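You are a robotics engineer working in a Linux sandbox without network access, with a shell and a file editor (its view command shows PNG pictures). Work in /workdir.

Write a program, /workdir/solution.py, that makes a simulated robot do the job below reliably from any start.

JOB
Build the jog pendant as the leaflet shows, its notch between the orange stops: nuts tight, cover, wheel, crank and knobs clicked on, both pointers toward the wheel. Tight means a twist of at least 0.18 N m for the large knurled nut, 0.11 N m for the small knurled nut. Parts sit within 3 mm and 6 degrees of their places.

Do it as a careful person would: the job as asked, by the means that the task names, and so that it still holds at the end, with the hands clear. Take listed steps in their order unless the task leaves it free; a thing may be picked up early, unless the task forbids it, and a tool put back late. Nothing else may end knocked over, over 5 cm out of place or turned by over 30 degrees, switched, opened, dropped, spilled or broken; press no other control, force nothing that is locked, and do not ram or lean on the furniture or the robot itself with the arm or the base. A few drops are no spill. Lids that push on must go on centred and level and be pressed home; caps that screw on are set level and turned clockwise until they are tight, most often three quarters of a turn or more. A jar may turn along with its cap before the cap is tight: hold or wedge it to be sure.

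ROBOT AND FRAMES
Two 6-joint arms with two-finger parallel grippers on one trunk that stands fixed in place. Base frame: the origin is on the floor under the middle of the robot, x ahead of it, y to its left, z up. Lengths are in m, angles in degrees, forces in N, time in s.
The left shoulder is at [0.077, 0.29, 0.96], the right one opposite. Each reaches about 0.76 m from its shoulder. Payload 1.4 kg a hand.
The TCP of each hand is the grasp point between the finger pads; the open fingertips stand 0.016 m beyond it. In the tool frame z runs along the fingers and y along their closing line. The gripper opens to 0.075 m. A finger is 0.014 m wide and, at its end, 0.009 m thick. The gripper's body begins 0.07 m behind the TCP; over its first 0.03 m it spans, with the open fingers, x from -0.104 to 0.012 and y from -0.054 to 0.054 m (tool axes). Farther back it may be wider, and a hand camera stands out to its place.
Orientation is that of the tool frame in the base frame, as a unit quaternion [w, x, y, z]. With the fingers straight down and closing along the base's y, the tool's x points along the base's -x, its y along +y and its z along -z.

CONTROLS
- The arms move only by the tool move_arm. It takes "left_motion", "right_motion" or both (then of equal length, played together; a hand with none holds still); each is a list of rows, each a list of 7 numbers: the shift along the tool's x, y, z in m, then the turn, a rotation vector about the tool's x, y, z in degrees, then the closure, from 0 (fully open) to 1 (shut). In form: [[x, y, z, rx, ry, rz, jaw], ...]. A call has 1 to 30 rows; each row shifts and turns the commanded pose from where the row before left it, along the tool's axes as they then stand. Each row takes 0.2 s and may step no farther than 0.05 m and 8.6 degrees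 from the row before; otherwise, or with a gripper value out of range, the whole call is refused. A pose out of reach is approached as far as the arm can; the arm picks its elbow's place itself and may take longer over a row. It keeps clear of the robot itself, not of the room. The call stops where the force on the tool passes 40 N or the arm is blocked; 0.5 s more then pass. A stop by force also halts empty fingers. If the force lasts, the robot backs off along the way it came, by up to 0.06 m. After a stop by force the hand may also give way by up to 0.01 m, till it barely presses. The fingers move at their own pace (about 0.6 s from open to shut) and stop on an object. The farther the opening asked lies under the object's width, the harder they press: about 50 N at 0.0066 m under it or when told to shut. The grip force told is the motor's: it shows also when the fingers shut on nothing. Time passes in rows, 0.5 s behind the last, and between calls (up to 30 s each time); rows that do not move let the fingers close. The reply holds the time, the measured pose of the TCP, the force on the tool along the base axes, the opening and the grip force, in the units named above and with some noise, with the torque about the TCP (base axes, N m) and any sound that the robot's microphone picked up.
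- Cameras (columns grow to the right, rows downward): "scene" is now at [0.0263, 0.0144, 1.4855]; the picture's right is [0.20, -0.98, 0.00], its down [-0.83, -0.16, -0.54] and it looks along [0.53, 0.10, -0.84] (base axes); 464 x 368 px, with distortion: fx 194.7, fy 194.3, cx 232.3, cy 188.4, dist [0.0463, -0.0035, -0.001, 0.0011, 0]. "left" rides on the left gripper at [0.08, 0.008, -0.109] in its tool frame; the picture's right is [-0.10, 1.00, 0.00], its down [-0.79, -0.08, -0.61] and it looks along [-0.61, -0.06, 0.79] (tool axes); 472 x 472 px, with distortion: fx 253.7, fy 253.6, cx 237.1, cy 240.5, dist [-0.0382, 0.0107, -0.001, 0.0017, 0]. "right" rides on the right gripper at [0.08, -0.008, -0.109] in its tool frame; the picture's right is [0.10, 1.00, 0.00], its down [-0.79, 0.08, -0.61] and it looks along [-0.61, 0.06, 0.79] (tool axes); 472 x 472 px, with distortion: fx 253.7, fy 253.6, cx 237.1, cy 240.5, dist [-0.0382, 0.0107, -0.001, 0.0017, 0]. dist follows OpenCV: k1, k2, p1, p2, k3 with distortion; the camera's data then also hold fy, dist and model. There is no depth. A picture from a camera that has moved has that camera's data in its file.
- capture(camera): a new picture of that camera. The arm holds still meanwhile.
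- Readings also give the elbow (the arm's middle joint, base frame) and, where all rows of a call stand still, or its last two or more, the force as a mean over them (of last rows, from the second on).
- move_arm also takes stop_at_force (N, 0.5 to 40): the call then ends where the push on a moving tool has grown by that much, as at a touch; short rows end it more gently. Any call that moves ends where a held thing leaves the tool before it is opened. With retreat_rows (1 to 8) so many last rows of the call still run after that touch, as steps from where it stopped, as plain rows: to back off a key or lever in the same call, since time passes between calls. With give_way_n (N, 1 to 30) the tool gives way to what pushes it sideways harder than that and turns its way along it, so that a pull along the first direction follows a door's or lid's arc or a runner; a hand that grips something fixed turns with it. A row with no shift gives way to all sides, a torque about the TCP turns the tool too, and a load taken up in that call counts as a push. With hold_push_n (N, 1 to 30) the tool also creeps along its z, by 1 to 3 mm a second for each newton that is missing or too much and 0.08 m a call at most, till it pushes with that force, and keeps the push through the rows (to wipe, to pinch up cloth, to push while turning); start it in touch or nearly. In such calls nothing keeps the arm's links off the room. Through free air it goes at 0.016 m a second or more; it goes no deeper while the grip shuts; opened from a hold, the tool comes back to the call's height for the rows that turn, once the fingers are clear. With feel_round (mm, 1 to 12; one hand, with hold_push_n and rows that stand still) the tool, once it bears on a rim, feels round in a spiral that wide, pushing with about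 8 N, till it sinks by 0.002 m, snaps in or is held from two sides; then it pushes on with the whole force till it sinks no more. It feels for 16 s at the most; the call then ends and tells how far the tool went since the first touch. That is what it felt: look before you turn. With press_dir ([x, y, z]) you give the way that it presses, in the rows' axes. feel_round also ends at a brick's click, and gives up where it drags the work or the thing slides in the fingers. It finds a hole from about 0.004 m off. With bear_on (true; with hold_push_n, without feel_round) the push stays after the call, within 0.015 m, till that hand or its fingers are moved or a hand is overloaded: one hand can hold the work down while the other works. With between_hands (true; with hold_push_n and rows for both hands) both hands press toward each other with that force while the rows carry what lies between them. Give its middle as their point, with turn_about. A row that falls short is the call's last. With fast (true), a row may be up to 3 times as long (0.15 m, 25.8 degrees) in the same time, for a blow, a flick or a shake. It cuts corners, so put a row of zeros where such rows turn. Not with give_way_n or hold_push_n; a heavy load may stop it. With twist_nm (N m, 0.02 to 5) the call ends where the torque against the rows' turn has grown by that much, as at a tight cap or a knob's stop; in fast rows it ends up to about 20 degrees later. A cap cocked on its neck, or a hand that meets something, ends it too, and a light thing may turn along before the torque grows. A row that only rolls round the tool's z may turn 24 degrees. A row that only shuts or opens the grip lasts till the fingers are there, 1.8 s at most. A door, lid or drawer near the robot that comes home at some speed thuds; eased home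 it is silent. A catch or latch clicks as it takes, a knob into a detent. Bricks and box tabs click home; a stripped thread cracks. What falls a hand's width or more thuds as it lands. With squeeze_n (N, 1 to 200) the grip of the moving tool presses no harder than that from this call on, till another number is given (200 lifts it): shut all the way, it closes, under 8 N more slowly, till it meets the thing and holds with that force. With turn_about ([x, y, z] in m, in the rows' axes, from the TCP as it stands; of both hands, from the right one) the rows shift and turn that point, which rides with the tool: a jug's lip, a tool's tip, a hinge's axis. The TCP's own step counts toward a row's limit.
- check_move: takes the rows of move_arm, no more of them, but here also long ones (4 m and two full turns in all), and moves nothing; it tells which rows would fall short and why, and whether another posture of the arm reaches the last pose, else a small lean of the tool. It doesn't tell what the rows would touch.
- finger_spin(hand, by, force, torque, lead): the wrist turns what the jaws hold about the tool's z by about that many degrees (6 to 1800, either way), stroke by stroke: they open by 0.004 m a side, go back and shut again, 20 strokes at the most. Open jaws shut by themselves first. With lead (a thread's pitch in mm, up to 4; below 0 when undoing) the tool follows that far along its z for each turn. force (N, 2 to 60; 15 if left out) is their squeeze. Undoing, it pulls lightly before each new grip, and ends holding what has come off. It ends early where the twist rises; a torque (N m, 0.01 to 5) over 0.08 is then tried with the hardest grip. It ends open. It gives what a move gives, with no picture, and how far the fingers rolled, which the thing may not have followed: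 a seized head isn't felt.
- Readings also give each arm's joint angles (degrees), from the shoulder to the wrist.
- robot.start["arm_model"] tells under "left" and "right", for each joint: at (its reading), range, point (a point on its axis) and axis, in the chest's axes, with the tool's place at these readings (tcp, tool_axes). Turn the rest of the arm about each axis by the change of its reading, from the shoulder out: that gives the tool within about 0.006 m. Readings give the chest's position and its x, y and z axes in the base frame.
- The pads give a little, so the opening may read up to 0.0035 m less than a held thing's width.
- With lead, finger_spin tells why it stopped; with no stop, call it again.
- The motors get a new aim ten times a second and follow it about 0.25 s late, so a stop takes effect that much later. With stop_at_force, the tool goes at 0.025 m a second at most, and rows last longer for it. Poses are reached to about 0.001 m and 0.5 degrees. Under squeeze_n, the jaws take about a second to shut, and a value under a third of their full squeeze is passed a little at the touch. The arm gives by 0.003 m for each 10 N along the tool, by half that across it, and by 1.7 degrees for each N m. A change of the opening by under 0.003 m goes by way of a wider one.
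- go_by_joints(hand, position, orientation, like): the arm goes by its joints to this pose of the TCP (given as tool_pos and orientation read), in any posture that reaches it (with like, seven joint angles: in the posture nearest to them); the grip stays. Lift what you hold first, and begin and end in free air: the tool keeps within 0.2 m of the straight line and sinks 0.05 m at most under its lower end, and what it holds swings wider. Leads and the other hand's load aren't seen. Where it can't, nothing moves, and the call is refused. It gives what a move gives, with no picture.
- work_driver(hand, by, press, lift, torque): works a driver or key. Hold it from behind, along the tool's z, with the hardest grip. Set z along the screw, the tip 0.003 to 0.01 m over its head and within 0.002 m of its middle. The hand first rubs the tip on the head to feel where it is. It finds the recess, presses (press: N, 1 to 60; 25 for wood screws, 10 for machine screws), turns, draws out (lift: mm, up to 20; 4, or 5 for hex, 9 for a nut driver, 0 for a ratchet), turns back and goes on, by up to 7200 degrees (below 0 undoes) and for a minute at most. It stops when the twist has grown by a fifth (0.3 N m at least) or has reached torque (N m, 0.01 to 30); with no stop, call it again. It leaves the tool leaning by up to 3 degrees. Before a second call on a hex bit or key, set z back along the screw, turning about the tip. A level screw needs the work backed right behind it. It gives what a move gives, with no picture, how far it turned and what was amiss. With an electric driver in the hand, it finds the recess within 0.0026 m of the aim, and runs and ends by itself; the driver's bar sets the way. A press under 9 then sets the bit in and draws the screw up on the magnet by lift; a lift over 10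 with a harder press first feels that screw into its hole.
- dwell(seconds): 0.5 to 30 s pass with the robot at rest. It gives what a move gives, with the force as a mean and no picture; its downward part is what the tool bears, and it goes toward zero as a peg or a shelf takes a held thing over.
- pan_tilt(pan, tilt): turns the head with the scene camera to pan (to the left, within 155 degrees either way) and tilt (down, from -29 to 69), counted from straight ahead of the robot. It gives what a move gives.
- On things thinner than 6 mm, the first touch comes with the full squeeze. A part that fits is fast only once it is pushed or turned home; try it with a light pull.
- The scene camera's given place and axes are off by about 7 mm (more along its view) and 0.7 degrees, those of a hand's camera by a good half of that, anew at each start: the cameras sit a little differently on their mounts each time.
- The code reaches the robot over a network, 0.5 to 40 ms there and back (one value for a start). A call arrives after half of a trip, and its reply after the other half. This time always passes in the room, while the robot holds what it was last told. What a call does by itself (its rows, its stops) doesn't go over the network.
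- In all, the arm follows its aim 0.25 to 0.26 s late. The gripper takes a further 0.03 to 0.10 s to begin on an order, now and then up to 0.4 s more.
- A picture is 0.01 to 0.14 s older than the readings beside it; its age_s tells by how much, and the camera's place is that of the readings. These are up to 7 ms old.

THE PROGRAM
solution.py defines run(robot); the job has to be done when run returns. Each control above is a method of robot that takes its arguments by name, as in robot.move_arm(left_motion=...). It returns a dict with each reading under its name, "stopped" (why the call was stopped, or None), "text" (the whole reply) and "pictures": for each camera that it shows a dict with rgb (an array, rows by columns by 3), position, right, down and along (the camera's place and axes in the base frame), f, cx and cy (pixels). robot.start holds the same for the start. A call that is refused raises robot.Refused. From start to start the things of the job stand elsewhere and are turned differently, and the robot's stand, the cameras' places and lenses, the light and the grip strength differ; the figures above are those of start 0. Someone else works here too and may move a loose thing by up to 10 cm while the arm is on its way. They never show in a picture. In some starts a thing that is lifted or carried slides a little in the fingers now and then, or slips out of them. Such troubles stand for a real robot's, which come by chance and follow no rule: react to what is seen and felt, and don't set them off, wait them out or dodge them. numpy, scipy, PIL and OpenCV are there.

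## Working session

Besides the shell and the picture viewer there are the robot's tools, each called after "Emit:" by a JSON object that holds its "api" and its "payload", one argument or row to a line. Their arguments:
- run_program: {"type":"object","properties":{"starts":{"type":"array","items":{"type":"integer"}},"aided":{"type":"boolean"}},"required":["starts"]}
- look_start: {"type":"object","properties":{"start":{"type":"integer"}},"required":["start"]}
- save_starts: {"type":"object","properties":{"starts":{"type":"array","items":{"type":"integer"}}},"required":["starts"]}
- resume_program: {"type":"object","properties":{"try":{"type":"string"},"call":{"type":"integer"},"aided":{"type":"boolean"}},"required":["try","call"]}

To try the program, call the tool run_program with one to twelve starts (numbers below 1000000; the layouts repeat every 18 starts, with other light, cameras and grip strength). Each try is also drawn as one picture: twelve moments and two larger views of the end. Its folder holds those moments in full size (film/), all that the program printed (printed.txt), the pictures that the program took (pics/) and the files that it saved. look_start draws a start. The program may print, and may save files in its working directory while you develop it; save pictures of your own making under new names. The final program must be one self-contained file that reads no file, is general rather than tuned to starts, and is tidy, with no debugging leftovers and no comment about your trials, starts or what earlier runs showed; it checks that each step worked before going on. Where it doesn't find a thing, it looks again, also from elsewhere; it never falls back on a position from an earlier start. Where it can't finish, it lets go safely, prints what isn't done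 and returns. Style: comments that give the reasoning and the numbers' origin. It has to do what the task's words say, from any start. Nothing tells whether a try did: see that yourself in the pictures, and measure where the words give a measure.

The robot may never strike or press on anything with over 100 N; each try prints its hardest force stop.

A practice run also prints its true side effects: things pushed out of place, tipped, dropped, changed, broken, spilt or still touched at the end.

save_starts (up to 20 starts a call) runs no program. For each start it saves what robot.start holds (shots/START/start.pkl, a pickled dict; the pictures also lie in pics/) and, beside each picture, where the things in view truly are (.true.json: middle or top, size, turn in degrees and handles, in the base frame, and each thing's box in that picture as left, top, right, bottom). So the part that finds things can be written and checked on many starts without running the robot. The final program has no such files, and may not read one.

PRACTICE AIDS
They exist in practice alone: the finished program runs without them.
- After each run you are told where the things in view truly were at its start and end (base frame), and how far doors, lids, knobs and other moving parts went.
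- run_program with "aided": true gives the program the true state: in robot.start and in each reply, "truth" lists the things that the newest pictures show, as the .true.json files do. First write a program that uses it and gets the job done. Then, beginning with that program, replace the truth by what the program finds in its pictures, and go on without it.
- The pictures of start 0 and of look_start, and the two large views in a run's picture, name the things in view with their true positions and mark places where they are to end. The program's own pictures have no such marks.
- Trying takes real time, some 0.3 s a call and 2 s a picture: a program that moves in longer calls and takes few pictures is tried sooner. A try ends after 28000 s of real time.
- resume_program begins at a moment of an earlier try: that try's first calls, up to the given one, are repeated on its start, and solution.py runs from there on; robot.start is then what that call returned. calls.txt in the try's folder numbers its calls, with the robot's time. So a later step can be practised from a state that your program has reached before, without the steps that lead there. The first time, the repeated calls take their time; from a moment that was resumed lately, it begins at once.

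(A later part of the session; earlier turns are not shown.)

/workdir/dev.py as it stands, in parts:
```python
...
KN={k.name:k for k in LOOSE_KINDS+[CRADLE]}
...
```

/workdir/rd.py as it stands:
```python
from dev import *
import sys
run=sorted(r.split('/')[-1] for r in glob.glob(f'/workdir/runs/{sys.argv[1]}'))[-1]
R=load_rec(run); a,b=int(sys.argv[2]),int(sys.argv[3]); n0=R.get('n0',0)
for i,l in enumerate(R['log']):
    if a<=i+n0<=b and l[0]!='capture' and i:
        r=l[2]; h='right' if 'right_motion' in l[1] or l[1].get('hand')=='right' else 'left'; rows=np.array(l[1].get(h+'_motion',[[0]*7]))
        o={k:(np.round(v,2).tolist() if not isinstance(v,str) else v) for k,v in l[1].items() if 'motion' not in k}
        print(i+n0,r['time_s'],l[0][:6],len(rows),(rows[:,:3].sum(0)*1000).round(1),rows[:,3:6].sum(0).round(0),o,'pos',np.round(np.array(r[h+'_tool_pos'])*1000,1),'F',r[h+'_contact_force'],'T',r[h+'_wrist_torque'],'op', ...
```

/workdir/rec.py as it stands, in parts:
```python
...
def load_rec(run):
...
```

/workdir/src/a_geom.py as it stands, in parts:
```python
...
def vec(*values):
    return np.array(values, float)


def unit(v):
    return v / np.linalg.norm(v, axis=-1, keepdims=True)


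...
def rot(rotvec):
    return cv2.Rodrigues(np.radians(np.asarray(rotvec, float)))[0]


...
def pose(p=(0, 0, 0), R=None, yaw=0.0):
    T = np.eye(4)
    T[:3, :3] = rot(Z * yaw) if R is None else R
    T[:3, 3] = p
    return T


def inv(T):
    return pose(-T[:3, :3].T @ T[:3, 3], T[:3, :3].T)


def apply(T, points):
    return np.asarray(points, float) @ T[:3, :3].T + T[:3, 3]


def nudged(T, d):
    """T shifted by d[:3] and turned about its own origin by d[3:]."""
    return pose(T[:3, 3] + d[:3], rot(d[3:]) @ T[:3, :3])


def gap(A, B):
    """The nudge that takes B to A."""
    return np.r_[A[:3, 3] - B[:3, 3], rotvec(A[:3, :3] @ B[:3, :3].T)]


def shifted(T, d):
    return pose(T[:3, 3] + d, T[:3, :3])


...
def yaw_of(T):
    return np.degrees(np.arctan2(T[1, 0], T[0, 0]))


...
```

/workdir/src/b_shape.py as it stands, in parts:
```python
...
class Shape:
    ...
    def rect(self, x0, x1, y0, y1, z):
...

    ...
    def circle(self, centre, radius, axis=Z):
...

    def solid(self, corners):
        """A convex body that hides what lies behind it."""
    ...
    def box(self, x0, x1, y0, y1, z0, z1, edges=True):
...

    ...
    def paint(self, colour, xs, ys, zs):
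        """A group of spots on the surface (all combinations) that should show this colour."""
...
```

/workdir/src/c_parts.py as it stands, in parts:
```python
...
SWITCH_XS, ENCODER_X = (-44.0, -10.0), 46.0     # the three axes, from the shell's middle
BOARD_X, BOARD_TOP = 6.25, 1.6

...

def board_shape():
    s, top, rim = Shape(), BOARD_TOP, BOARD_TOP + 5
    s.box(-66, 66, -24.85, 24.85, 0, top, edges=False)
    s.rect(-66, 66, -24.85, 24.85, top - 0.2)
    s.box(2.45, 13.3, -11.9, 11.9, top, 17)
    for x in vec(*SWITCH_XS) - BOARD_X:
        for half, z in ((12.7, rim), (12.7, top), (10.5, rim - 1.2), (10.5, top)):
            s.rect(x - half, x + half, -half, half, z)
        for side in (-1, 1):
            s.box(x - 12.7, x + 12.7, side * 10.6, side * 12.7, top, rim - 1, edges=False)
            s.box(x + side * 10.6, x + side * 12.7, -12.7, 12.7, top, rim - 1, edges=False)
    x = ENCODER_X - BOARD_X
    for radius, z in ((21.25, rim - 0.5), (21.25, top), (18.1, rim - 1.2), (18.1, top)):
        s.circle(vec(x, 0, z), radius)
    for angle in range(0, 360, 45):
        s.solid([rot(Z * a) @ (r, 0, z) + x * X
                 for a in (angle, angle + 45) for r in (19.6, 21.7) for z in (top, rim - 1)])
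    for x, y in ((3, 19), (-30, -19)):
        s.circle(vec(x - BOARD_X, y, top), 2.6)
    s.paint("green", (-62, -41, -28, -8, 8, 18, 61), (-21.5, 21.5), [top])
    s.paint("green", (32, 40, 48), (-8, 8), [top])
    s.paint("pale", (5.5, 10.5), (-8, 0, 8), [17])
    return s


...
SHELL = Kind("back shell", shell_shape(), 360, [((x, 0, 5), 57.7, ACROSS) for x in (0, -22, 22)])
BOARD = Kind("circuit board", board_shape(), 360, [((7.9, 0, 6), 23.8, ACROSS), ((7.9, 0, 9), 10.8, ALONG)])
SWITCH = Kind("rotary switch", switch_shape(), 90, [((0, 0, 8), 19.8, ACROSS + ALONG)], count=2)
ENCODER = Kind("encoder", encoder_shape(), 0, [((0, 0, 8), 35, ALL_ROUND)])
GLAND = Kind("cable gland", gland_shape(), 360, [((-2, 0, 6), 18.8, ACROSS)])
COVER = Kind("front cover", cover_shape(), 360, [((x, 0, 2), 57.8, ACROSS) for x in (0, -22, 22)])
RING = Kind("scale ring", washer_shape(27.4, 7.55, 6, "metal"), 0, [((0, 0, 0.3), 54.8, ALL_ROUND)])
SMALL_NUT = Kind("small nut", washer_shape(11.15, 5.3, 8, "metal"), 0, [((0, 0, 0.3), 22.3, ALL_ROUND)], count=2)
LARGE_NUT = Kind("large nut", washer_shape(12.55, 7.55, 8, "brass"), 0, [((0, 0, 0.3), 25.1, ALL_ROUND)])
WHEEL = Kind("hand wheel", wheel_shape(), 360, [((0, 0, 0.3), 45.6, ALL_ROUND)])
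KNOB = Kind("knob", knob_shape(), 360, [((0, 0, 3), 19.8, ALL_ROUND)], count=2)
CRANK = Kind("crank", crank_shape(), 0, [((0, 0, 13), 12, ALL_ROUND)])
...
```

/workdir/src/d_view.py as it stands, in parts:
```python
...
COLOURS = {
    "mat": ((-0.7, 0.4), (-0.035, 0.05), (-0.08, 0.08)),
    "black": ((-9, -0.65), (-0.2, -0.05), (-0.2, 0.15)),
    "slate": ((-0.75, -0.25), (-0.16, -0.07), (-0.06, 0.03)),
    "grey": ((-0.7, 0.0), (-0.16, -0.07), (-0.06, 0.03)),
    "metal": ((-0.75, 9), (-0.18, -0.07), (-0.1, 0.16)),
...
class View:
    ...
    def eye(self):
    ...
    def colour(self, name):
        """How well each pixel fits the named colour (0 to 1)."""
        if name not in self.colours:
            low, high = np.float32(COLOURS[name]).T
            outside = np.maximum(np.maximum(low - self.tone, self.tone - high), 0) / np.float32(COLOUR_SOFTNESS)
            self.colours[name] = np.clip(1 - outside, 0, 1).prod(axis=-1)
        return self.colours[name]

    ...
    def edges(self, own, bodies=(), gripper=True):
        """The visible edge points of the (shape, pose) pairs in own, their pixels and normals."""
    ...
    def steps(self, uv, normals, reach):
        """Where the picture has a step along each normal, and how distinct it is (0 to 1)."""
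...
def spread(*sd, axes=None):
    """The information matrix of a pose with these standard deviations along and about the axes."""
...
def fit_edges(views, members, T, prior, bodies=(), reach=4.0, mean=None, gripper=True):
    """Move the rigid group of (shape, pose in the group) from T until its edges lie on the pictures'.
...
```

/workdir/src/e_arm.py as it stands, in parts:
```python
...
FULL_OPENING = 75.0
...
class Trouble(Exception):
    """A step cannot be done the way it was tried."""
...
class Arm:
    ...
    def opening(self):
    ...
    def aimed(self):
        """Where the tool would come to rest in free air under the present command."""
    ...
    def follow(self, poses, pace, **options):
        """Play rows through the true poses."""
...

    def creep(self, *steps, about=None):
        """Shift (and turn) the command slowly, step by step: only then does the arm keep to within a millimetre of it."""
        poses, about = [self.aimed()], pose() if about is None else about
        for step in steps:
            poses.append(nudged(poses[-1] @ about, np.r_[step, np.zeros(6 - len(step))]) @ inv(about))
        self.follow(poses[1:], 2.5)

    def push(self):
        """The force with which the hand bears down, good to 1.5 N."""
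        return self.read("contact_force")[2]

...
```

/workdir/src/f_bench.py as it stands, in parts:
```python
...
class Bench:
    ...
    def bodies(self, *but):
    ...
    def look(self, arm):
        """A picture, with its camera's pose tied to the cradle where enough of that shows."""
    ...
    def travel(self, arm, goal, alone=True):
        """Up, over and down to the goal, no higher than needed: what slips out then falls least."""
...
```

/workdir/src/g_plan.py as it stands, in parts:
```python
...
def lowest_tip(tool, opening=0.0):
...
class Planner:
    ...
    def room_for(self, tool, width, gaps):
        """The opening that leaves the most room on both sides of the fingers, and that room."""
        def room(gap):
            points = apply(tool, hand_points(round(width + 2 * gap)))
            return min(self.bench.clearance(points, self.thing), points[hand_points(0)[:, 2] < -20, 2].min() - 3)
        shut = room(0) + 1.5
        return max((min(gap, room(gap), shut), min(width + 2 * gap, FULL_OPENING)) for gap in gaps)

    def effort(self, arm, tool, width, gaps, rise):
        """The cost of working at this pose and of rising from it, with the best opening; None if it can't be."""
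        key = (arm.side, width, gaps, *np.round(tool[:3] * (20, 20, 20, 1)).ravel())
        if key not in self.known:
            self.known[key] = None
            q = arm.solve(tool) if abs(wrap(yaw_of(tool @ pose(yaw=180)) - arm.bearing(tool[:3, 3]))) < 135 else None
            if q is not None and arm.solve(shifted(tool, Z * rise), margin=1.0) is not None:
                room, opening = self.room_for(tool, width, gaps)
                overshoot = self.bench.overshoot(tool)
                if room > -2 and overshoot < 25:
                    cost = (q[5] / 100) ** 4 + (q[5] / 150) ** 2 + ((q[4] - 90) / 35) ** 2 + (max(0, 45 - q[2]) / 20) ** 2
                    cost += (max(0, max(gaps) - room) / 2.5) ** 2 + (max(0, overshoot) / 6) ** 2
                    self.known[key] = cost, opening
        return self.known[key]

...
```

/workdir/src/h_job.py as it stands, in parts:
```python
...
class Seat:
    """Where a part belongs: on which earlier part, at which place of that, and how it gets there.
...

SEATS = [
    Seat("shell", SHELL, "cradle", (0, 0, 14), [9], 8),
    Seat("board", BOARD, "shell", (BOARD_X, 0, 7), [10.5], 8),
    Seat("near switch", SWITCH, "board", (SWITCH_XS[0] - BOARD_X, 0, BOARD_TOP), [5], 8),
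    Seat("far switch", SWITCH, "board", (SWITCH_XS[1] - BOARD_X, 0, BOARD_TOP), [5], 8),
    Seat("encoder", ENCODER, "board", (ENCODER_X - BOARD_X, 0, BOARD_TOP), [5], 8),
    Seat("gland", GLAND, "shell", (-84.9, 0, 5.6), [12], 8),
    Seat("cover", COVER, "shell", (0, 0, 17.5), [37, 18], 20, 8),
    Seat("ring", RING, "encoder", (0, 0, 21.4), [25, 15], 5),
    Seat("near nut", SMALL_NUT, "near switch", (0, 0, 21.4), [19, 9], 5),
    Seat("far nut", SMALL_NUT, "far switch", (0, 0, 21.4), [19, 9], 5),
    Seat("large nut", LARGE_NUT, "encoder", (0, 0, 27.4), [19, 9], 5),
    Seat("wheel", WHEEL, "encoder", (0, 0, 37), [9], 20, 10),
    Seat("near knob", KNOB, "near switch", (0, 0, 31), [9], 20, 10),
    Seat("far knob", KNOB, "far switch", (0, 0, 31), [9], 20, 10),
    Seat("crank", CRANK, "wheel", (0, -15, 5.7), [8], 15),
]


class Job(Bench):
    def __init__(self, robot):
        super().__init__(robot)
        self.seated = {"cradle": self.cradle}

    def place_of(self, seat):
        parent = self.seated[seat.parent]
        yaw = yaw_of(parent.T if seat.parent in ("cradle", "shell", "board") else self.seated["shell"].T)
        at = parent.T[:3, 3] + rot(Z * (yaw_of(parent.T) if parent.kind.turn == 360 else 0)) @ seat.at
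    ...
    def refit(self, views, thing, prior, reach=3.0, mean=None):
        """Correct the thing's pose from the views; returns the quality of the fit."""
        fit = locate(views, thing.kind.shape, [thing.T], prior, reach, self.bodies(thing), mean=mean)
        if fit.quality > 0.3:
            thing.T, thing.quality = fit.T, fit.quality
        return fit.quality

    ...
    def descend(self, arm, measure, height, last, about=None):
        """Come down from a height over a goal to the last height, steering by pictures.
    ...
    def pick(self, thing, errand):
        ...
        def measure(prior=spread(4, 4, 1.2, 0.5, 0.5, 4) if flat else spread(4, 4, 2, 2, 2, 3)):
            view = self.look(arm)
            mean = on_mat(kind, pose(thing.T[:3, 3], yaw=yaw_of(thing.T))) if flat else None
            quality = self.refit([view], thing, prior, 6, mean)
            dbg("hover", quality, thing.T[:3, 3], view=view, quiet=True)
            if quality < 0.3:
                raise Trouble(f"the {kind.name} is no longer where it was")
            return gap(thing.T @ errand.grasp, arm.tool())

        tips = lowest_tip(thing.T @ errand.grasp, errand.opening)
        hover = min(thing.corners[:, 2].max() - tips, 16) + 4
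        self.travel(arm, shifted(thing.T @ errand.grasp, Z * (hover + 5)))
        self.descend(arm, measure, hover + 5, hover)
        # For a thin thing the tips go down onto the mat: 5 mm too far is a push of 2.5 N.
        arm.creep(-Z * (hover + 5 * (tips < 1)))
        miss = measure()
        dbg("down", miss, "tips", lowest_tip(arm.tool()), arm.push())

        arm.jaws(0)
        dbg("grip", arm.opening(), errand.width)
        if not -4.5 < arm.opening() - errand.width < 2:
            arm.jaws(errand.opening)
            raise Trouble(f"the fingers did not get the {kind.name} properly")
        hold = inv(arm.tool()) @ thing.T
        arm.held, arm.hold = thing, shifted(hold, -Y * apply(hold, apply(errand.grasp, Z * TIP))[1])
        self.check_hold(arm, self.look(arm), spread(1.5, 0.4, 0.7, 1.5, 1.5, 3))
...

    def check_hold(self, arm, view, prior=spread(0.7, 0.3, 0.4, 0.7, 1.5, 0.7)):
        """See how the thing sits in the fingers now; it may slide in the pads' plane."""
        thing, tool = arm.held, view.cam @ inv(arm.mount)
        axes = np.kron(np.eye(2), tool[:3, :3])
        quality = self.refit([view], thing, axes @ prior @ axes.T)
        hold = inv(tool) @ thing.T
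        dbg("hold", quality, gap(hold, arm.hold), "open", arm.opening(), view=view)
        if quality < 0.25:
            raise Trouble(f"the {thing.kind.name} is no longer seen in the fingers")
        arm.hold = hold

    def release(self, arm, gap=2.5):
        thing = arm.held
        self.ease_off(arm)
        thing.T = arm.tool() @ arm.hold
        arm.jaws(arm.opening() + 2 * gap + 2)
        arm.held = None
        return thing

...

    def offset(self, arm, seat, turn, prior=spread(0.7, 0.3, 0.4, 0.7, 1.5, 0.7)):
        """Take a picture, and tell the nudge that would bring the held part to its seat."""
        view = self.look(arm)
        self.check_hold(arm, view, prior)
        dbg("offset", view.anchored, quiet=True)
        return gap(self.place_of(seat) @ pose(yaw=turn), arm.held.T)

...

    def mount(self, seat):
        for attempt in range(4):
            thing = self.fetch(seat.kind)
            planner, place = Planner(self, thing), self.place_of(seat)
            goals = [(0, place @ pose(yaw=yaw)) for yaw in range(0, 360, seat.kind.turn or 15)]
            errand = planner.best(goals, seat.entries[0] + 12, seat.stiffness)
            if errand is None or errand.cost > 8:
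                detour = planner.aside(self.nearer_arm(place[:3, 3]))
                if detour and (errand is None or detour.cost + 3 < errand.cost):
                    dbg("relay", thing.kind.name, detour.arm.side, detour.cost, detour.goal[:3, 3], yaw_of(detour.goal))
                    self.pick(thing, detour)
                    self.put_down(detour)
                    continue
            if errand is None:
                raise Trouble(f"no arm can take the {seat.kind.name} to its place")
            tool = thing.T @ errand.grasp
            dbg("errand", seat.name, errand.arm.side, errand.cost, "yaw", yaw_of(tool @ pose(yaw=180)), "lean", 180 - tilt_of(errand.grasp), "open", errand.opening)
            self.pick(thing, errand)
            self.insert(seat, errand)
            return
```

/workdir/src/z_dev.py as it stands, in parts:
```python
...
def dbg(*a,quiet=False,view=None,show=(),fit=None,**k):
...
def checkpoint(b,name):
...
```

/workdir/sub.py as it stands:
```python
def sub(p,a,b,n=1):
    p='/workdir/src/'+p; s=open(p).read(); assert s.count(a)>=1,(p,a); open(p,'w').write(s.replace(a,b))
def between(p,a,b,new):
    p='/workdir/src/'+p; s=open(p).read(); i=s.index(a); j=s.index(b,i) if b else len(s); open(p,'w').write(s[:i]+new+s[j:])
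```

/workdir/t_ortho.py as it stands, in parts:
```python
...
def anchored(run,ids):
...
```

View /workdir/v/a.png

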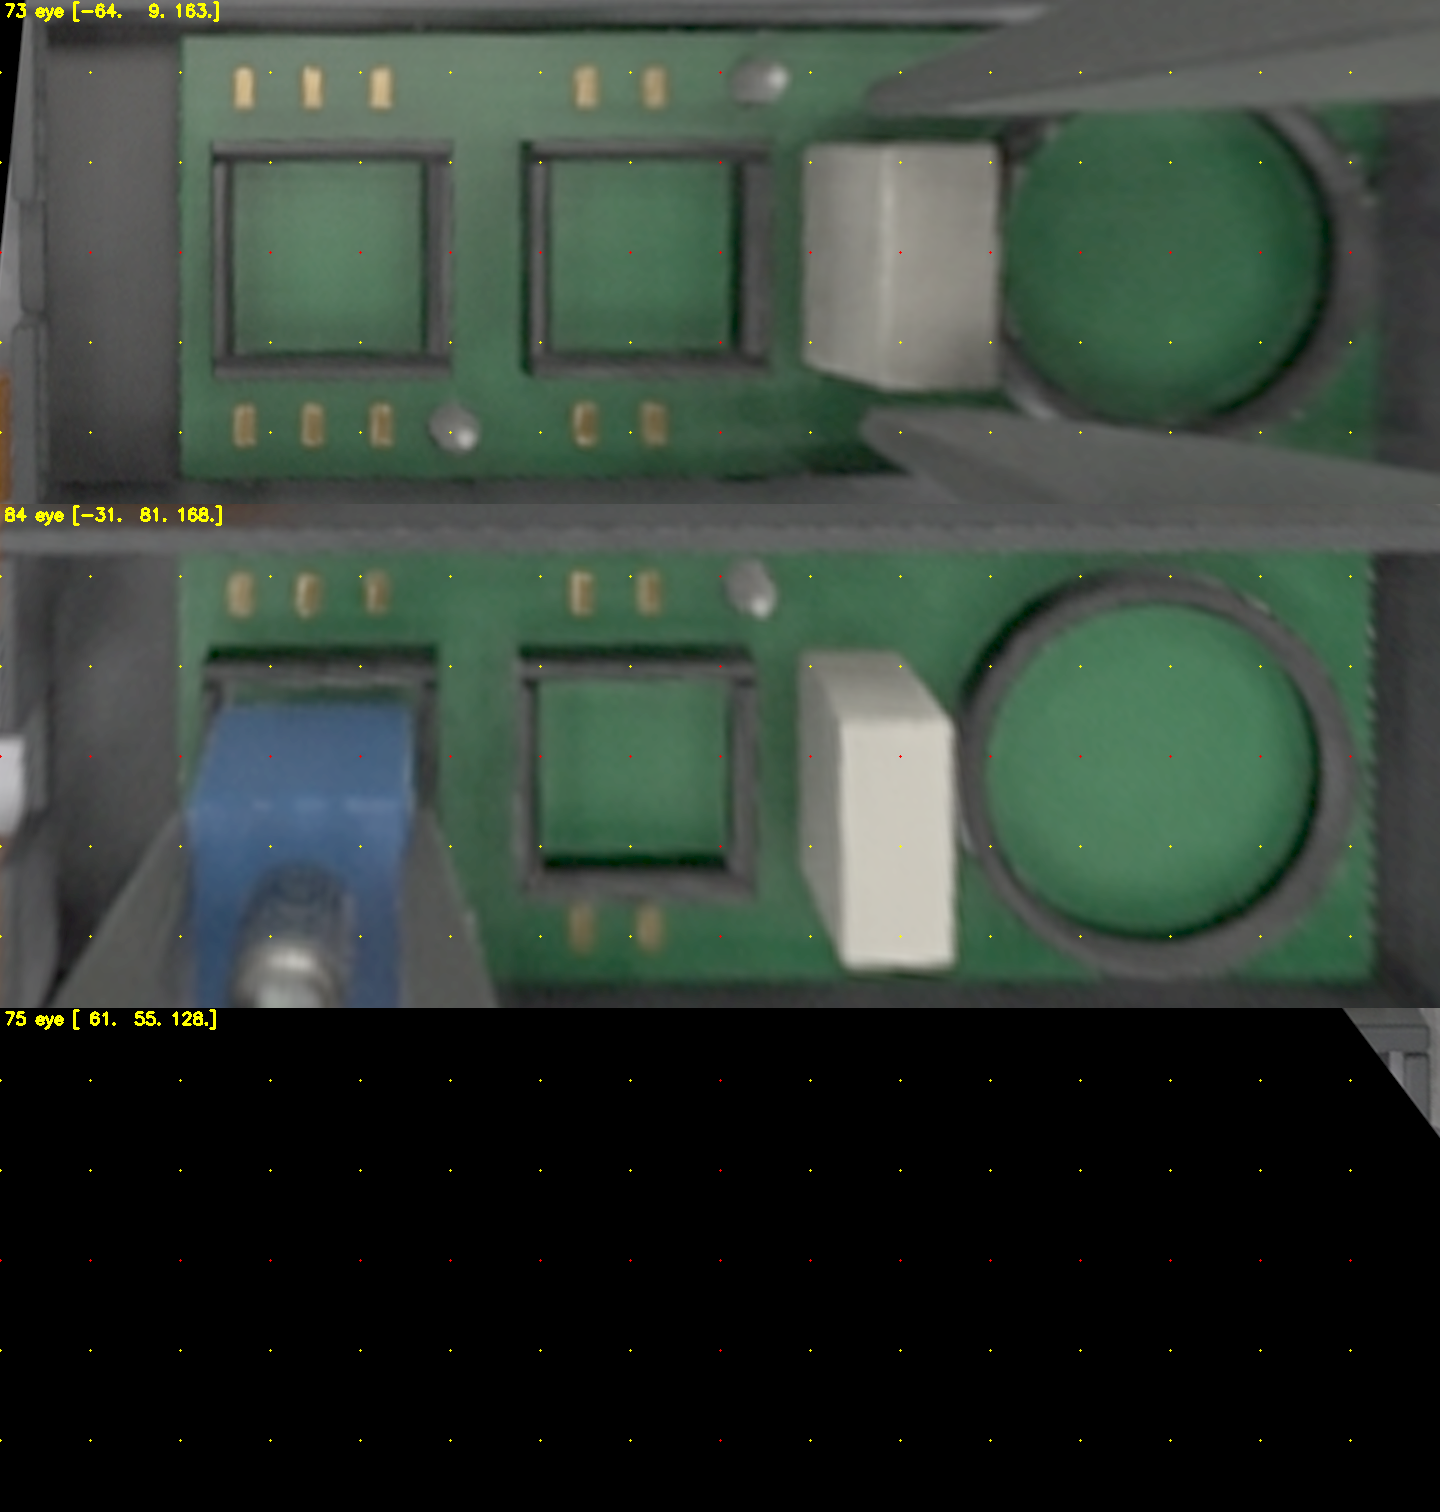

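```bash
cd /workdir && cat > t_tune.py <<'E'
from t_ortho import *
def seated_views(runs,name,z,least=60,every=2,near=50):
    out=[]
    for run in runs:
        R=load_rec(run); ids=[i for i in sorted(R['views'])[45::every] if np.linalg.norm(R['views'][i]['cam'][:2,3])<200 and R['views'][i]['cam'][2,3]<270]
        for v in anchored(run,ids):
            for k,(n,T) in enumerate(v.named):
                if n==name and abs(T[0,3])<near and abs(T[1,3])<3 and abs(T[2,3]-z)<3:
                    B=[b for j,b in enumerate(v.things) if j!=k]; T0=pose([T[0,3],T[1,3],z],yaw=yaw_of(T))
                    if len(v.edges([(KN[n].shape,T0)],B)[0])>least: out.append([v,T0,B])
    return out
def tune(make,P,steps,items,prior,passes=2):
    def score(P,keep=False):
        s=make(**P); tot=[]
        for it in items:
            f=fit_edges([it[0]],[(s,pose())],it[1],prior,it[2],3.0,mean=pose(np.r_[it[1][:2,3],items[0][1][2,3]],yaw=yaw_of(it[1]))); tot.append(f.support)
            if keep: it[1]=pose(np.r_[f.T[:2,3],it[1][2,3]],yaw=yaw_of(f.T))
        return np.mean(tot)
    print('start',score(P,True),score(P,True))
    for p in range(passes):
        for k,d in steps.items():
            xs=np.array([-1,0,1])*d; ys=[score({**P,k:P[k]+x}) for x in xs]; a,b,_=np.polyfit(xs,ys,2)
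            P[k]+=float(np.clip(-b/(2*a),-d,d) if a<0 else xs[np.argmax(ys)])
        print(p,round(score(P,True),4),{k:round(v,2) for k,v in P.items()})
    return P
E
cat > t_tb.py <<'E'
from t_tune import *
def make(L,W,ez,bx0,bx1,by,bz,so,si,h,hi,ro,ri,px,pd,py,pw,pl,sx0,sx1,rx):
    s,top=Shape(),1.6
    s.box(-L,L,-W,W,0,top,edges=False); s.rect(-L,L,-W,W,ez); s.box(bx0,bx1,-by,by,top,bz)
    for x in (sx0,sx1):
        for half,z in ((so,top+h),(so,top),(si,top+hi),(si,top)): s.rect(x-half,x+half,-half,half,z)
        for side in (-1,1):
            s.box(x-so,x+so,side*(si+.1),side*so,top,top+hi,edges=False); s.box(x+side*(si+.1),x+side*so,-so,so,top,top+hi,edges=False)
    for r,z in ((ro,top+h),(ro,top),(ri,top+hi),(ri,top)): s.circle(vec(rx,0,z),r)
    for angle in range(0,360,30):
        s.solid([rot(Z*a)@(r,0,z)+rx*X for a in (angle,angle+30) for r in (ri+.7,ro+.3) for z in (top,top+hi)])
    for k in (0,1,2,5,6):
        for y in (-py,py): s.rect(px+k*pd-pw,px+k*pd+pw,y-pl,y+pl,top+.2)
    return s
P=dict(L=66,W=24.85,ez=1.4,bx0=2.45,bx1=13.3,by=11.9,bz=17,so=12.55,si=10.55,h=4,hi=2.6,ro=21.1,ri=18.4,px=-59.4,pd=7.58,py=18.75,pw=1.1,pl=2.2,sx0=-50.25,sx1=-16.25,rx=39.75)
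items=seated_views(['015_start1','015_start5','015_start13','013_start7'],'circuit board',21.3,least=150,every=4); print(len(items))
tune(make,P,{k:(.1 if k=='pd' else .6 if k in('h','hi','bz') else .3) for k in P if k not in('ez','sx0')},items,spread(2,2,.05,.05,.05,1),3)
E
time python3 t_tb.py
```

```text
29
start 0.6100307887974569 0.6150496212744807
0 0.641 {'L': 66.3, 'W': 24.74, 'ez': 1.4, 'bx0': 2.52, 'bx1': 13.42, 'by': 12.02, 'bz': 17.08, 'so': 12.85, 'si': 10.25, 'h': 4.6, 'hi': 3.2, 'ro': 21.3, 'ri': 18.7, 'px': -59.49, 'pd': 7.55, 'py': 18.65, 'pw': 0.98, 'pl': 2.18, 'sx0': -50.25, 'sx1': -16.07, 'rx': 40.05}
1 0.6481 {'L': 66.52, 'W': 24.72, 'ez': 1.4, 'bx0': 2.46, 'bx1': 13.38, 'by': 12.1, 'bz': 16.9, 'so': 12.88, 'si': 10.35, 'h': 4.79, 'hi': 3.8, 'ro': 21.33, 'ri': 18.82, 'px': -59.52, 'pd': 7.55, 'py': 18.66, 'pw': 0.98, 'pl': 2.15, 'sx0': -50.25, 'sx1': -16.04, 'rx': 40.25}
2 0.6481 {'L': 66.48, 'W': 24.72, 'ez': 1.4, 'bx0': 2.57, 'bx1': 13.5, 'by': 12.28, 'bz': 16.91, 'so': 12.87, 'si': 10.37, 'h': 4.77, 'hi': 3.54, 'ro': 21.36, 'ri': 18.82, 'px': -59.52, 'pd': 7.55, 'py': 18.67, 'pw': 0.99, 'pl': 2.2, 'sx0': -50.25, 'sx1': -15.94, 'rx': 40.36}
real	1m48.550s
user	1m36.829s
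sys	0m10.822s
```

```bash
cd /workdir && python3 - <<'E'
from sub import *
between('c_parts.py','def board_shape():','    s.paint("green", (-62','''def board_shape():
    s, top = Shape(), BOARD_TOP
    rim, wall = top + 4.7, top + 3.3        # the seats' rims slope inward
    s.box(-66.25, 66.25, -24.7, 24.7, 0, top, edges=False)
    s.rect(-66.25, 66.25, -24.7, 24.7, top - 0.2)
    s.box(2.45, 13.35, -12.1, 12.1, top, 16.9)
    for x in vec(*SWITCH_XS) - BOARD_X:
        for half, z in ((12.8, rim), (12.8, top), (10.4, wall), (10.4, top)):
            s.rect(x - half, x + half, -half, half, z)
        for side in (-1, 1):
            s.box(x - 12.7, x + 12.7, side * 10.55, side * 12.7, top, wall, edges=False)
            s.box(x + side * 10.55, x + side * 12.7, -12.7, 12.7, top, wall, edges=False)
    x = ENCODER_X - BOARD_X
    for radius, z in ((21.3, rim), (21.3, top), (18.7, wall), (18.7, top)):
        s.circle(vec(x, 0, z), radius)
    for angle in range(0, 360, 45):
        s.solid([rot(Z * a) @ (r, 0, z) + x * X
                 for a in (angle, angle + 45) for r in (20.2, 21.7) for z in (top, wall)])
    for x, y in itertools.product(-59.3 + 7.52 * vec(0, 1, 2, 5, 6), (-18.6, 18.6)):      # solder pads
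        s.rect(x - 1, x + 1, y - 2.2, y + 2.2, top + 0.2)
''')
sub('c_parts.py','BOARD_X, BOARD_TOP = 6.25, 1.6','BOARD_X, BOARD_TOP = 6.1, 1.6')
sub('d_view.py','''            low, high = np.float32(COLOURS[name]).T
''','''            low, high = np.float32(COLOURS[name]).T
            if self.eye[2] < 185:       # this close, the hand shades what lies between the fingers
                low[0] -= 0.8
''')
between('e_arm.py','    def creep(self','    def push(self)','''    def creep(self, *steps, about=None, pace=2.5):
        """Shift (and turn) the command slowly, step by step: only then does the arm keep to within a millimetre of it."""
        poses, about = [self.aimed()], pose() if about is None else about
        for step in steps:
            poses.append(nudged(poses[-1] @ about, np.r_[step, np.zeros(6 - len(step))]) @ inv(about))
        self.follow(poses[1:], pace)

''')
sub('g_plan.py','''        shut = room(0) + 1.5
        return max((min(gap, room(gap), shut), min(width + 2 * gap, FULL_OPENING)) for gap in gaps)''','''        shut = room(0) + 1
        return max((min(gap, room(gap), shut), min(width + 2 * gap, FULL_OPENING)) for gap in gaps)''')
sub('g_plan.py','if room > -2 and overshoot < 25:','if room > 0 and overshoot < 25:')
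between('h_job.py','SEATS = [','class Job','''SEATS = [
    Seat("shell", SHELL, "cradle", (0, 0, 14.4), [8.6], 8),
    Seat("board", BOARD, "shell", (BOARD_X, 0, 7.4), [10.2], 8),
    Seat("near switch", SWITCH, "board", (SWITCH_XS[0] - BOARD_X, 0, BOARD_TOP), [4.5], 8),
    Seat("far switch", SWITCH, "board", (SWITCH_XS[1] - BOARD_X, 0, BOARD_TOP), [4.5], 8),
    Seat("encoder", ENCODER, "board", (ENCODER_X - BOARD_X, 0, BOARD_TOP), [4.5], 8),
    Seat("gland", GLAND, "shell", (-84.9, 0, 5.6), [12], 8, 40),
    Seat("cover", COVER, "shell", (0, 0, 17.5), [37, 18], 20, 8),
    Seat("ring", RING, "encoder", (0, 0, 21.4), [25, 15], 5),
    Seat("near nut", SMALL_NUT, "near switch", (0, 0, 21.4), [19, 9], 5),
    Seat("far nut", SMALL_NUT, "far switch", (0, 0, 21.4), [19, 9], 5),
    Seat("large nut", LARGE_NUT, "encoder", (0, 0, 27.4), [19, 9], 5),
    Seat("wheel", WHEEL, "encoder", (0, 0, 37), [9], 20, 10),
    Seat("near knob", KNOB, "near switch", (0, 0, 31), [9], 20, 10),
    Seat("far knob", KNOB, "far switch", (0, 0, 31), [9], 20, 10),
    Seat("crank", CRANK, "wheel", (0, -15, 5.7), [8], 15),
]


''')
sub('h_job.py','''        arm.creep(-Z * (hover + 5 * (tips < 1)))
        miss = measure()
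        dbg("down", miss, "tips", lowest_tip(arm.tool()), arm.push())
''','''        if tips < 1:
            arm.creep(-Z * (hover + 5))
        else:
            arm.creep(-Z * (hover - 4))
            for _ in range(3):
                miss = measure()
                if abs(miss[2]) < 1.2:
                    break
                arm.creep(miss * (0.4, 0.4, 1, 0, 0, 0))
        miss = measure()
        dbg("down", miss, "tips", lowest_tip(arm.tool()), arm.push())
''')
sub('h_job.py',"            if quality < 0.3:\n                raise Trouble(f\"the {kind.name} is no longer where it was\")","            if quality < 0.25:\n                raise Trouble(f\"the {kind.name} is no longer where it was\")")
sub('h_job.py',"        if fit.quality > 0.3:\n            thing.T, thing.quality","        if fit.quality > 0.25:\n            thing.T, thing.quality")
between('h_job.py','    def check_hold(','    def release(','''    def check_hold(self, arm, view, prior=spread(0.7, 0.3, 0.7, 0.7, 1.5, 0.7)):
        """See how the thing sits in the fingers now; it may slide in the pads' plane."""
        thing, tool = arm.held, view.cam @ inv(arm.mount)
        axes = np.kron(np.eye(2), tool[:3, :3])
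        prior = axes @ prior @ axes.T
        if thing.kind.radius < 40:      # a small thing's size tells its distance worse than the pick did
            sight = unit(thing.middle - view.eye)
            prior[:3, :3] += 100 * np.outer(sight, sight)
        quality = self.refit([view], thing, prior)
        hold = inv(tool) @ thing.T
        dbg("hold", quality, gap(hold, arm.hold), "open", arm.opening(), view=view)
        if quality < 0.25:
            raise Trouble(f"the {thing.kind.name} is no longer seen in the fingers")
        arm.hold = hold

''')
between('h_job.py','    def offset(self','    def mount(self','''    def follow_assembly(self, view):
        """The parts have play in the cradle; see where they are now."""
        parts = [thing for thing in self.things if thing.fixed and thing is not self.cradle]
        if parts and view.anchored:
            fit = fit_edges([view], [thing.body for thing in parts], pose(), spread(0.2, 0.2, 0.01, 0.01, 0.01, 0.1),
                            self.bodies(*parts), 3)
            for thing in parts:
                thing.T = fit.T @ thing.T

    def offset(self, arm, seat, turn):
        """Take a picture, and tell the nudge that would bring the held part to its seat."""
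        view = self.look(arm)
        self.check_hold(arm, view)
        self.follow_assembly(view)
        dbg("offset", view.anchored, self.place_of(seat)[:3, 3], quiet=True)
        return gap(self.place_of(seat) @ pose(yaw=turn), arm.held.T)

    def insert(self, seat, errand):
        arm = errand.arm
        turn = yaw_of(inv(self.place_of(seat)) @ errand.goal)
        height, entry = seat.entries[0] + 12, seat.entries[-1]
        self.travel(arm, shifted(errand.goal, Z * height) @ inv(arm.hold))
        for attempt in range(8):
            for level in seat.entries if attempt == 0 else [entry]:
                miss = self.descend(arm, lambda: self.offset(arm, seat, turn), height, level + 3, arm.hold)
                height = level + 3
            checkpoint(self, f"{seat.name} over {attempt}")
            arm.creep(-Z * (7 - miss[2]), pace=1)
            arm.creep(-Z * (entry + 3))
            miss = self.offset(arm, seat, turn)
            dbg("standing", seat.name, miss, arm.push())
            if miss[2] < -2 and np.linalg.norm(miss[:2]) < 2.5:
                # On a chamfer, a harder push that leans toward the seat slides it in.
                shove = np.r_[6 * unit(miss[:2]), -14]
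                arm.creep(shove)
                miss = self.offset(arm, seat, turn)
                dbg("shoved", seat.name, miss, arm.push())
                arm.creep(-shove)
            if miss[2] > -2:
                break
            if abs(miss[2] + entry) < 3:
                # It stands on the rim, which tells its distance from the camera.
                sight = inv(arm.tool())[:3, :3] @ (arm.held.middle - apply(arm.tool(), arm.mount[:3, 3]))
                arm.hold = shifted(arm.hold, 0.7 * (miss[2] + entry) * sight / (arm.tool()[2, :3] @ sight))
            height = entry + 8
            arm.creep(Z * (height + 7))
        else:
            raise Trouble(f"the {seat.name} does not go into its place")
        checkpoint(self, seat.name + " in")
        thing = self.release(arm)
        arm.creep(Z * 15)
        view = self.look(arm)
        place = self.place_of(seat) @ pose(yaw=turn)
        quality = self.refit([view], thing, spread(1, 1, 1.5, 1.5, 1.5, 2))
        dbg("seated", seat.name, quality, gap(thing.T, place), thing.T[:3, 3], view=view)
        thing.T = place
        quality = self.refit([view], thing, spread(0.5, 0.5, 0.02, 0.02, 0.02, 1), 1.5)
        dbg("snapped", seat.name, quality, gap(thing.T, place))
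        thing.fixed, self.seated[seat.name] = True, thing

''')
E
./build.sh t_job.py
```

```text
(no output)
```

Emit:
{"api": "run_program", "payload": {
  "starts": [1,5,13]
}}

```text
start 1: the program ran to its end; ended at 366 s after 274 calls; force stops 0; side effects: none; picture: runs/017_start1/film.png
truly, at the start (base frame, m): back shell middle [0.447, 0.16, 0.749], turned -92.0 degrees; circuit board middle [0.407, 0.379, 0.749], turned -96.0 degrees; round encoder middle [0.577, 0.355, 0.763], turned 45.0 degrees; rotary switch middle [0.516, 0.251, 0.76], turned -25.0 degrees; rotary switch middle [0.615, 0.25, 0.76], turned 113.0 degrees; cable gland middle [0.586, 0.181, 0.747], turned 9.0 degrees; scale ring middle [0.377, -0.298, 0.75], turned -162.0 degrees; front cover middle [0.419, -0.071, 0.746], turned -89.0 degrees; large knurled nut middle [0.534, -0.072, 0.744], turned 126.0 degrees; hand wheel middle [0.544, -0.162, 0.747], turned -93.0 degrees; crank handle middle [0.438, -0.229, 0.753], turned -153.0 degrees; small knurled nut middle [0.48, -0.251, 0.744], turned -54.0 degrees; small knurled nut middle [0.437, -0.143, 0.744], turned 173.0 degrees; selector knob middle [0.595, -0.041, 0.748], turned -173.0 degrees; selector knob middle [0.485, -0.147, 0.748], turned 54.0 degrees; assembly cradle middle [0.45, 0.03, 0.752], turned -90.0 degrees
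truly, at the end (base frame, m): back shell middle [0.45, 0.03, 0.763], turned -90.0 degrees; circuit board middle [0.457, 0.03, 0.77], turned -90.0 degrees; round encoder middle [0.577, 0.355, 0.763], turned 45.0 degrees; rotary switch middle [0.407, 0.03, 0.783], turned 0.0 degrees; rotary switch middle [0.646, 0.197, 0.76], turned 112.0 degrees; cable gland middle [0.586, 0.181, 0.747], turned 9.0 degrees; scale ring middle [0.377, -0.298, 0.75], turned -162.0 degrees; front cover middle [0.419, -0.071, 0.746], turned -89.0 degrees; large knurled nut middle [0.534, -0.072, 0.744], turned 126.0 degrees; hand wheel middle [0.544, -0.162, 0.747], turned -93.0 degrees; crank handle middle [0.438, -0.229, 0.753], turned -153.0 degrees; small knurled nut middle [0.48, -0.251, 0.744], turned -54.0 degrees; small knurled nut middle [0.437, -0.143, 0.744], turned 173.0 degrees; selector knob middle [0.595, -0.041, 0.748], turned -173.0 degrees; selector knob middle [0.485, -0.147, 0.748], turned 54.0 degrees; board rest middle [0.425, 0.24, 0.748], turned -90.0 degrees
lution.py", line 1859, in dev_run
    try: main(REC)
         ~~~~^^^^^
  File "solution.py", line 1867, in main
    b.mount(seat); checkpoint(b,seat.name)
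    ~~~~~~~^^^^^^
  File "solution.py", line 1795, in mount
    self.pick(thing, errand)
    ~~~~~~~~~^^^^^^^^^^^^^^^
  File "solution.py", line 1659, in pick
    self.descend(arm, measure, hover + 5, hover)
    ~~~~~~~~~~~~^^^^^^^^^^^^^^^^^^^^^^^^^^^^^^^^
  File "solution.py", line 1625, in descend
    miss = measure() + np.r_[Z * height, 0, 0, 0]
           ~~~~~~~^^
  File "solution.py", line 1653, in measure
    raise Trouble(f"the {kind.name} is no longer where it was")
<run_path>.Trouble: the rotary switch is no longer where it was

real 316 cpu 74

start 5: the program ran to its end; ended at 619 s after 471 calls; force stops 0; side effects: none; picture: runs/017_start5/film.png
truly, at the start (base frame, m): back shell middle [0.39, 0.247, 0.749], turned -100.0 degrees; circuit board middle [0.395, 0.4, 0.762], turned -133.0 degrees; round encoder middle [0.526, 0.483, 0.763], turned -7.0 degrees; rotary switch middle [0.524, 0.233, 0.76], turned 132.0 degrees; cable gland middle [0.547, 0.351, 0.747], turned -97.0 degrees; scale ring middle [0.563, -0.16, 0.743], turned -112.0 degrees; front cover middle [0.402, 0.019, 0.746], turned -88.0 degrees; large knurled nut middle [0.407, -0.092, 0.744], turned 103.0 degrees; hand wheel middle [0.48, -0.075, 0.747], turned 59.0 degrees; crank handle middle [0.528, 0.12, 0.753], turned 140.0 degrees; small knurled nut middle [0.405, -0.193, 0.744], turned -79.0 degrees; small knurled nut middle [0.481, -0.217, 0.744], turned 121.0 degrees; selector knob middle [0.513, 0.038, 0.748], turned -102.0 degrees; selector knob middle [0.576, 0.048, 0.748], turned -90.0 degrees; handwheel pendant middle [0.41, -0.618, 1.022], turned -94.0 degrees; assembly cradle middle [0.4, 0.13, 0.752], turned -90.0 degrees
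truly, at the end (base frame, m): back shell middle [0.4, 0.13, 0.763], turned -90.0 degrees; round encoder middle [0.447, 0.131, 0.786], turned 91.0 degrees; rotary switch middle [0.39, 0.13, 0.783], turned 0.0 degrees; rotary switch middle [0.356, 0.13, 0.783], turned 90.0 degrees; cable gland middle [0.311, 0.13, 0.765], turned -90.0 degrees; scale ring middle [0.447, 0.131, 0.788], turned -81.0 degrees; front cover middle [0.4, 0.13, 0.779], turned -90.0 degrees; large knurled nut middle [0.407, -0.092, 0.744], turned 103.0 degrees; hand wheel middle [0.48, -0.075, 0.747], turned 59.0 degrees; crank handle middle [0.528, 0.12, 0.753], turned 140.0 degrees; selector knob middle [0.513, 0.038, 0.748], turned -102.0 degrees; selector knob middle [0.576, 0.048, 0.748], turned -90.0 degrees; assembly cradle middle [0.4, 0.13, 0.752], turned -90.0 degrees; ring peg middle [0.335, -0.075, 0.748], turned -90.0 degrees; board rest middle [0.354, 0.348, 0.748], turned -82.0 degrees; leaflet middle [0.739, 0.19, 0.873], turned -84.0 degrees
real 541 cpu 103

start 13: the program ran to its end; ended at 255 s after 174 calls; force stops 1, the hardest at 40 N; side effects: none; picture: runs/017_start13/film.png
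truly, at the start (base frame, m): back shell middle [0.404, 0.132, 0.749], turned -88.0 degrees; circuit board middle [0.346, 0.212, 0.763], turned -96.0 degrees; round encoder middle [0.454, 0.346, 0.763], turned 45.0 degrees; rotary switch middle [0.327, 0.306, 0.76], turned -71.0 degrees; rotary switch middle [0.525, 0.102, 0.76], turned -176.0 degrees; cable gland middle [0.467, 0.221, 0.747], turned 0.0 degrees; scale ring middle [0.537, -0.252, 0.743], turned 91.0 degrees; front cover middle [0.405, -0.097, 0.746], turned -86.0 degrees; large knurled nut middle [0.41, -0.164, 0.744], turned -94.0 degrees; hand wheel middle [0.472, -0.173, 0.747], turned -79.0 degrees; crank handle middle [0.39, -0.206, 0.753], turned 53.0 degrees; small knurled nut middle [0.38, -0.279, 0.744], turned -67.0 degrees; small knurled nut middle [0.439, -0.249, 0.744], turned -55.0 degrees; selector knob middle [0.542, 0.018, 0.748], turned -114.0 degrees; selector knob middle [0.567, -0.079, 0.748], turned -68.0 degrees; ring peg middle [0.335, -0.175, 0.748], turned -90.0 degrees
truly, at the end (base frame, m): back shell middle [0.4, 0.03, 0.763], turned -90.0 degrees; circuit board middle [0.407, 0.029, 0.77], turned -90.0 degrees; round encoder middle [0.454, 0.346, 0.763], turned 45.0 degrees; rotary switch middle [0.525, 0.102, 0.76], turned -176.0 degrees; cable gland middle [0.467, 0.221, 0.747], turned 0.0 degrees; scale ring middle [0.537, -0.252, 0.743], turned 91.0 degrees; front cover middle [0.405, -0.097, 0.746], turned -86.0 degrees; large knurled nut middle [0.41, -0.164, 0.744], turned -94.0 degrees; hand wheel middle [0.472, -0.173, 0.747], turned -79.0 degrees; small knurled nut middle [0.38, -0.279, 0.744], turned -67.0 degrees; small knurled nut middle [0.439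, -0.249, 0.744], turned -55.0 degrees; selector knob middle [0.542, 0.018, 0.748], turned -114.0 degrees; selector knob middle [0.567, -0.079, 0.748], turned -68.0 degrees; assembly cradle middle [0.4, 0.03, 0.752], turned -90.0 degrees; board rest middle [0.375, 0.24, 0.748], turned -90.0 degrees; crank block middle [0.33, -0.26, 0.747], turned -90.0 degrees
k
    self.travel(arm, shifted(thing.T @ errand.grasp, Z * (hover + 5)))
    ~~~~~~~~~~~^^^^^^^^^^^^^^^^^^^^^^^^^^^^^^^^^^^^^^^^^^^^^^^^^^^^^^^
  File "solution.py", line 1415, in travel
    arm.move(T, pace=28.0 if arm.held else 40.0)
    ~~~~~~~~^^^^^^^^^^^^^^^^^^^^^^^^^^^^^^^^^^^^
  File "solution.py", line 1182, in move
    self.follow([goal], pace)
    ~~~~~~~~~~~^^^^^^^^^^^^^^
  File "solution.py", line 1177, in follow
    raise Trouble(f"the {self.side} arm was stopped: {stopped}")
<run_path>.Trouble: the left arm was stopped: stopped in row 6 (left hand): the force on the tool passed its limit at 40 N (the readings are from after the stop); the commanded pose is now the measured one

real 229 cpu 62
```

```bash
cd /workdir && ./lg 017_start5 150 600 "hover\|offset\| hold \|descend\|grip\|inspect" | cut -c1-120; echo; ./lg 017_start13 100 600 "hover\|offset\| hold \|descend" | grep -v File | cut -c1-140 | head -20; python3 rd.py 017_start13 165 174
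```

```text
151 222s standing board [-0.1 0.3 0.3 0.8 0.4 0.3] 4.50
155 226s seated board 0.66 [0.1 -0.3 -0.4 -0.8 -0.5 -0.2] [5.8 -0.5 21.4] #70
155 226s snapped board 0.64 [-0.1 -0.3 0 0 0 -0.2]
160 235s errand near switch left 0.13 yaw 41.63 lean 0.00 open 33.80
175 249s down [1.1 1.0 0.5 0.5 0.1 0.9] tips 5.63 -0.60
194 273s standing near switch [0 0.1 0.7 0.4 0.3 -0.0] 5.20
198 278s seated near switch 0.52 [-0.3 0.7 0.5 0.5 0.3 -0.4] [-44.9 0.2 23.9] #88
198 278s snapped near switch 0.54 [0.4 0.4 0 0 0 -0.6]
202 285s >> move_arm left hand out of reach, approached as far as the arm can: row 5 (row 5: the arm can't take that pos
204 288s errand far switch left 0.37 yaw 84.69 lean 0.00 open 33.80
219 302s down [-0.6 0.8 -0.5 -0.1 0.1 0.3] tips 6.49 2.00
234 320s standing far switch [0.1 0.3 -5.4 0.3 -0.5 -0.1] 4.30
236 322s shoved far switch [0.1 0.1 -1.1 1.7 -0.8 -0.1] 10.90
241 329s seated far switch 0.59 [0.8 -0.4 0 -1.0 0.3 -0.4] [-9.4 -0.9 23.4] #105
241 329s snapped far switch 0.61 [0.9 -0.1 0 0 0 0.0]
248 341s errand encoder left 3.56 yaw -78.98 lean 20.00 open 49
274 370s down [2.1 -0.1 -0.5 0.2 -0.5 3.9] tips 6.13 0.50
290 389s standing encoder [-0.5 0.4 1.9 -0.7 0.2 -0.0] 3.20
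294 394s seated encoder 0.62 [0.4 -1.1 0.6 0.6 0 0.1] [46.6 -1.7 24.0] #126
294 394s snapped encoder 0.61 [0.5 -1.3 0 0 0 0.0]
300 405s errand gland left 0.26 yaw -6.61 lean 10.00 open 32.80
320 427s down [0.7 0.1 0.9 0 -0.1 0.4] tips 4.20 0.60
338 450s standing gland [-1.4 0.2 -12.1 0.2 0.3 -0.1] 17.10
340 452s shoved gland [-2.2 0.5 -11.7 0.6 1.3 0.2] 26.10
354 468s standing gland [-0.5 0.5 0.5 0.6 1.1 0.1] 8.10
358 474s seated gland 0.58 [-1.4 -0.3 0.4 -0.5 -2.4 -0.4] [-85.6 -0.4 20.4] #151
358 474s snapped gland 0.55 [-1.5 -0.3 0 0.0 0 -0.4]
364 486s errand cover left 0.08 yaw 2.34 lean 0.00 open 71.80
378 505s down [0 0.3 -0.1 -0.1 0 0.0] tips 2.25 1.70
402 532s standing cover [-0.6 0.3 -15.6 0.2 3.6 -0.3] 9.40
403 534s >> move_arm heard: snap
404 534s shoved cover [1.1 0.5 -1.4 0 -0.3 -0.1] 11.00
409 541s seated cover 0.69 [-1.1 -0.4 1.5 0.7 0.4 0.1] [0.4 -0.2 33.4] #172
409 541s snapped cover 0.60 [-0.9 -0.6 0 0 0 0.1]
415 554s errand ring right 4.80 yaw 15.02 lean 30.00 open 68.80
441 581s down [-1.5 0.2 -1.8 -0.4 0.2 0.2] tips -0.29 4.60
467 613s standing ring [-1.7 -2.6 1.0 -0.5 0 -0.3] 1.30
471 619s seated ring 0.67 [1.9 3.4 -1.3 0.6 0.2 0.4] [49.1 2.1 43.5] #197
471 619s snapped ring 0.58 [1.1 2.2 0 0 0 -0.0]

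111 177s standing shell [-0.3 0.1 -0.3 -0.1 0.1 -0.1] 1.90
115 181s seated shell 0.63 [0.4 -0.2 -0.1 0.3 0 0.0] [0.4 -0.2 14.3] #51
115 181s snapped shell 0.63 [0.3 -0.2 0 0 0.0 0.0]
120 189s inspect circuit board 0.62 [-0.4 0.3 -1.3 0 -0.5 0.1] tilt 8.76 [-54.3 183.0 21.8] #53
120 189s errand board left 0.09 yaw -6.57 lean 0.00 open 37.80
131 201s down [0.8 0.1 0.1 -0.2 -0.1 0.0] tips 17.08 3.20
132 204s grip 22.60 23.80
150 224s standing board [-1.7 2.6 -10.7 0.8 0.3 -0.0] 7.40
161 235s standing board [-0.7 0.2 0.1 0.3 0.4 0.2] 3.60
165 239s seated board 0.64 [0.7 -0.4 -0.6 -0.5 -0.4 -0.2] [7.1 -0.6 21.2] #72
165 239s snapped board 0.64 [0.5 -0.3 0 0 0 -0.2]
169 247s >> move_arm left hand out of reach, approached as far as the arm can: row 6 (row 6: the arm can't take that pose from this posture;
171 250s inspect rotary switch 0.59 [-0.2 1.0 -0.6 0 0.1 89.6] tilt 0.16 [126.0 72.4 18.7] #74
171 250s errand near switch left 0.37 yaw -85.32 lean 0.00 open 33.80
173 253s >> move_arm left hand out of reach, approached as far as the arm can: row 4 (row 4: the arm can't take that pose from this posture;
174 255s >> move_arm left hand out of reach, approached as far as the arm can: row 5 (row 5: the arm can't take that pose from this posture;
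166 242.1 move_a 5 [  0.   -0.9 -31.1] [-0.  0. -0.] {} pos [411.5  18.6 828.9] F [-0.4, 0.0, -0.8] T [0.01, -0.02, 0.0] op 0.0293 
167 245.2 move_a 12 [-83.1 107.  -29. ] [ 5. -9. 59.] {} pos [536.8  84.8 864.1] F [-8.6, 4.1, 0.2] T [-0.01, -0.04, 0.07] op 0.0293 
169 247.3 move_a 13 [-5.4 14.7 -6.2] [-12.  -2. -69.] {} pos [535.9  88.  862.9] F [2.5, -0.7, -0.7] T [-0.01, 0.04, -0.02] op 0.0293 
170 250.0 move_a 10 [-8.1 11.  -2.7] [ -7.  -2. -42.] {} pos [547.5  97.9 867.3] F [2.8, -0.6, 1.5] T [-0.04, 0.0, -0.04] op 0.0293 
172 251.5 move_a 1 [0. 0. 0.] [0. 0. 0.] {'squeeze_n': 200} pos [546.9  99.4 870.5] F [-3.4, 1.6, 0.0] T [-0.04, -0.04, 0.03] op 0.0334 
173 253.1 move_a 17 [ 25.  -14.5  61.2] [ 7.  8. 97.] {} pos [546.9 100.3 854.6] F [-1.8, 2.4, -3.3] T [-0.09, -0.16, 0.01] op 0.0334 
174 255.1 move_a 14 [ 20.9 -19.7  48.9] [ 8.  7. 80.] {} pos [529.  105.5 813. ] F [-3.0, 0.7, -1.8] T [0.0, -0.03, 0.03] op 0.0334 stopped in row 6 (left hand): the force on the tool passed its limit at 40 N (the readings are from after the stop); the commanded pose is now the measured one
```

View /workdir/runs/017_start13/film.png

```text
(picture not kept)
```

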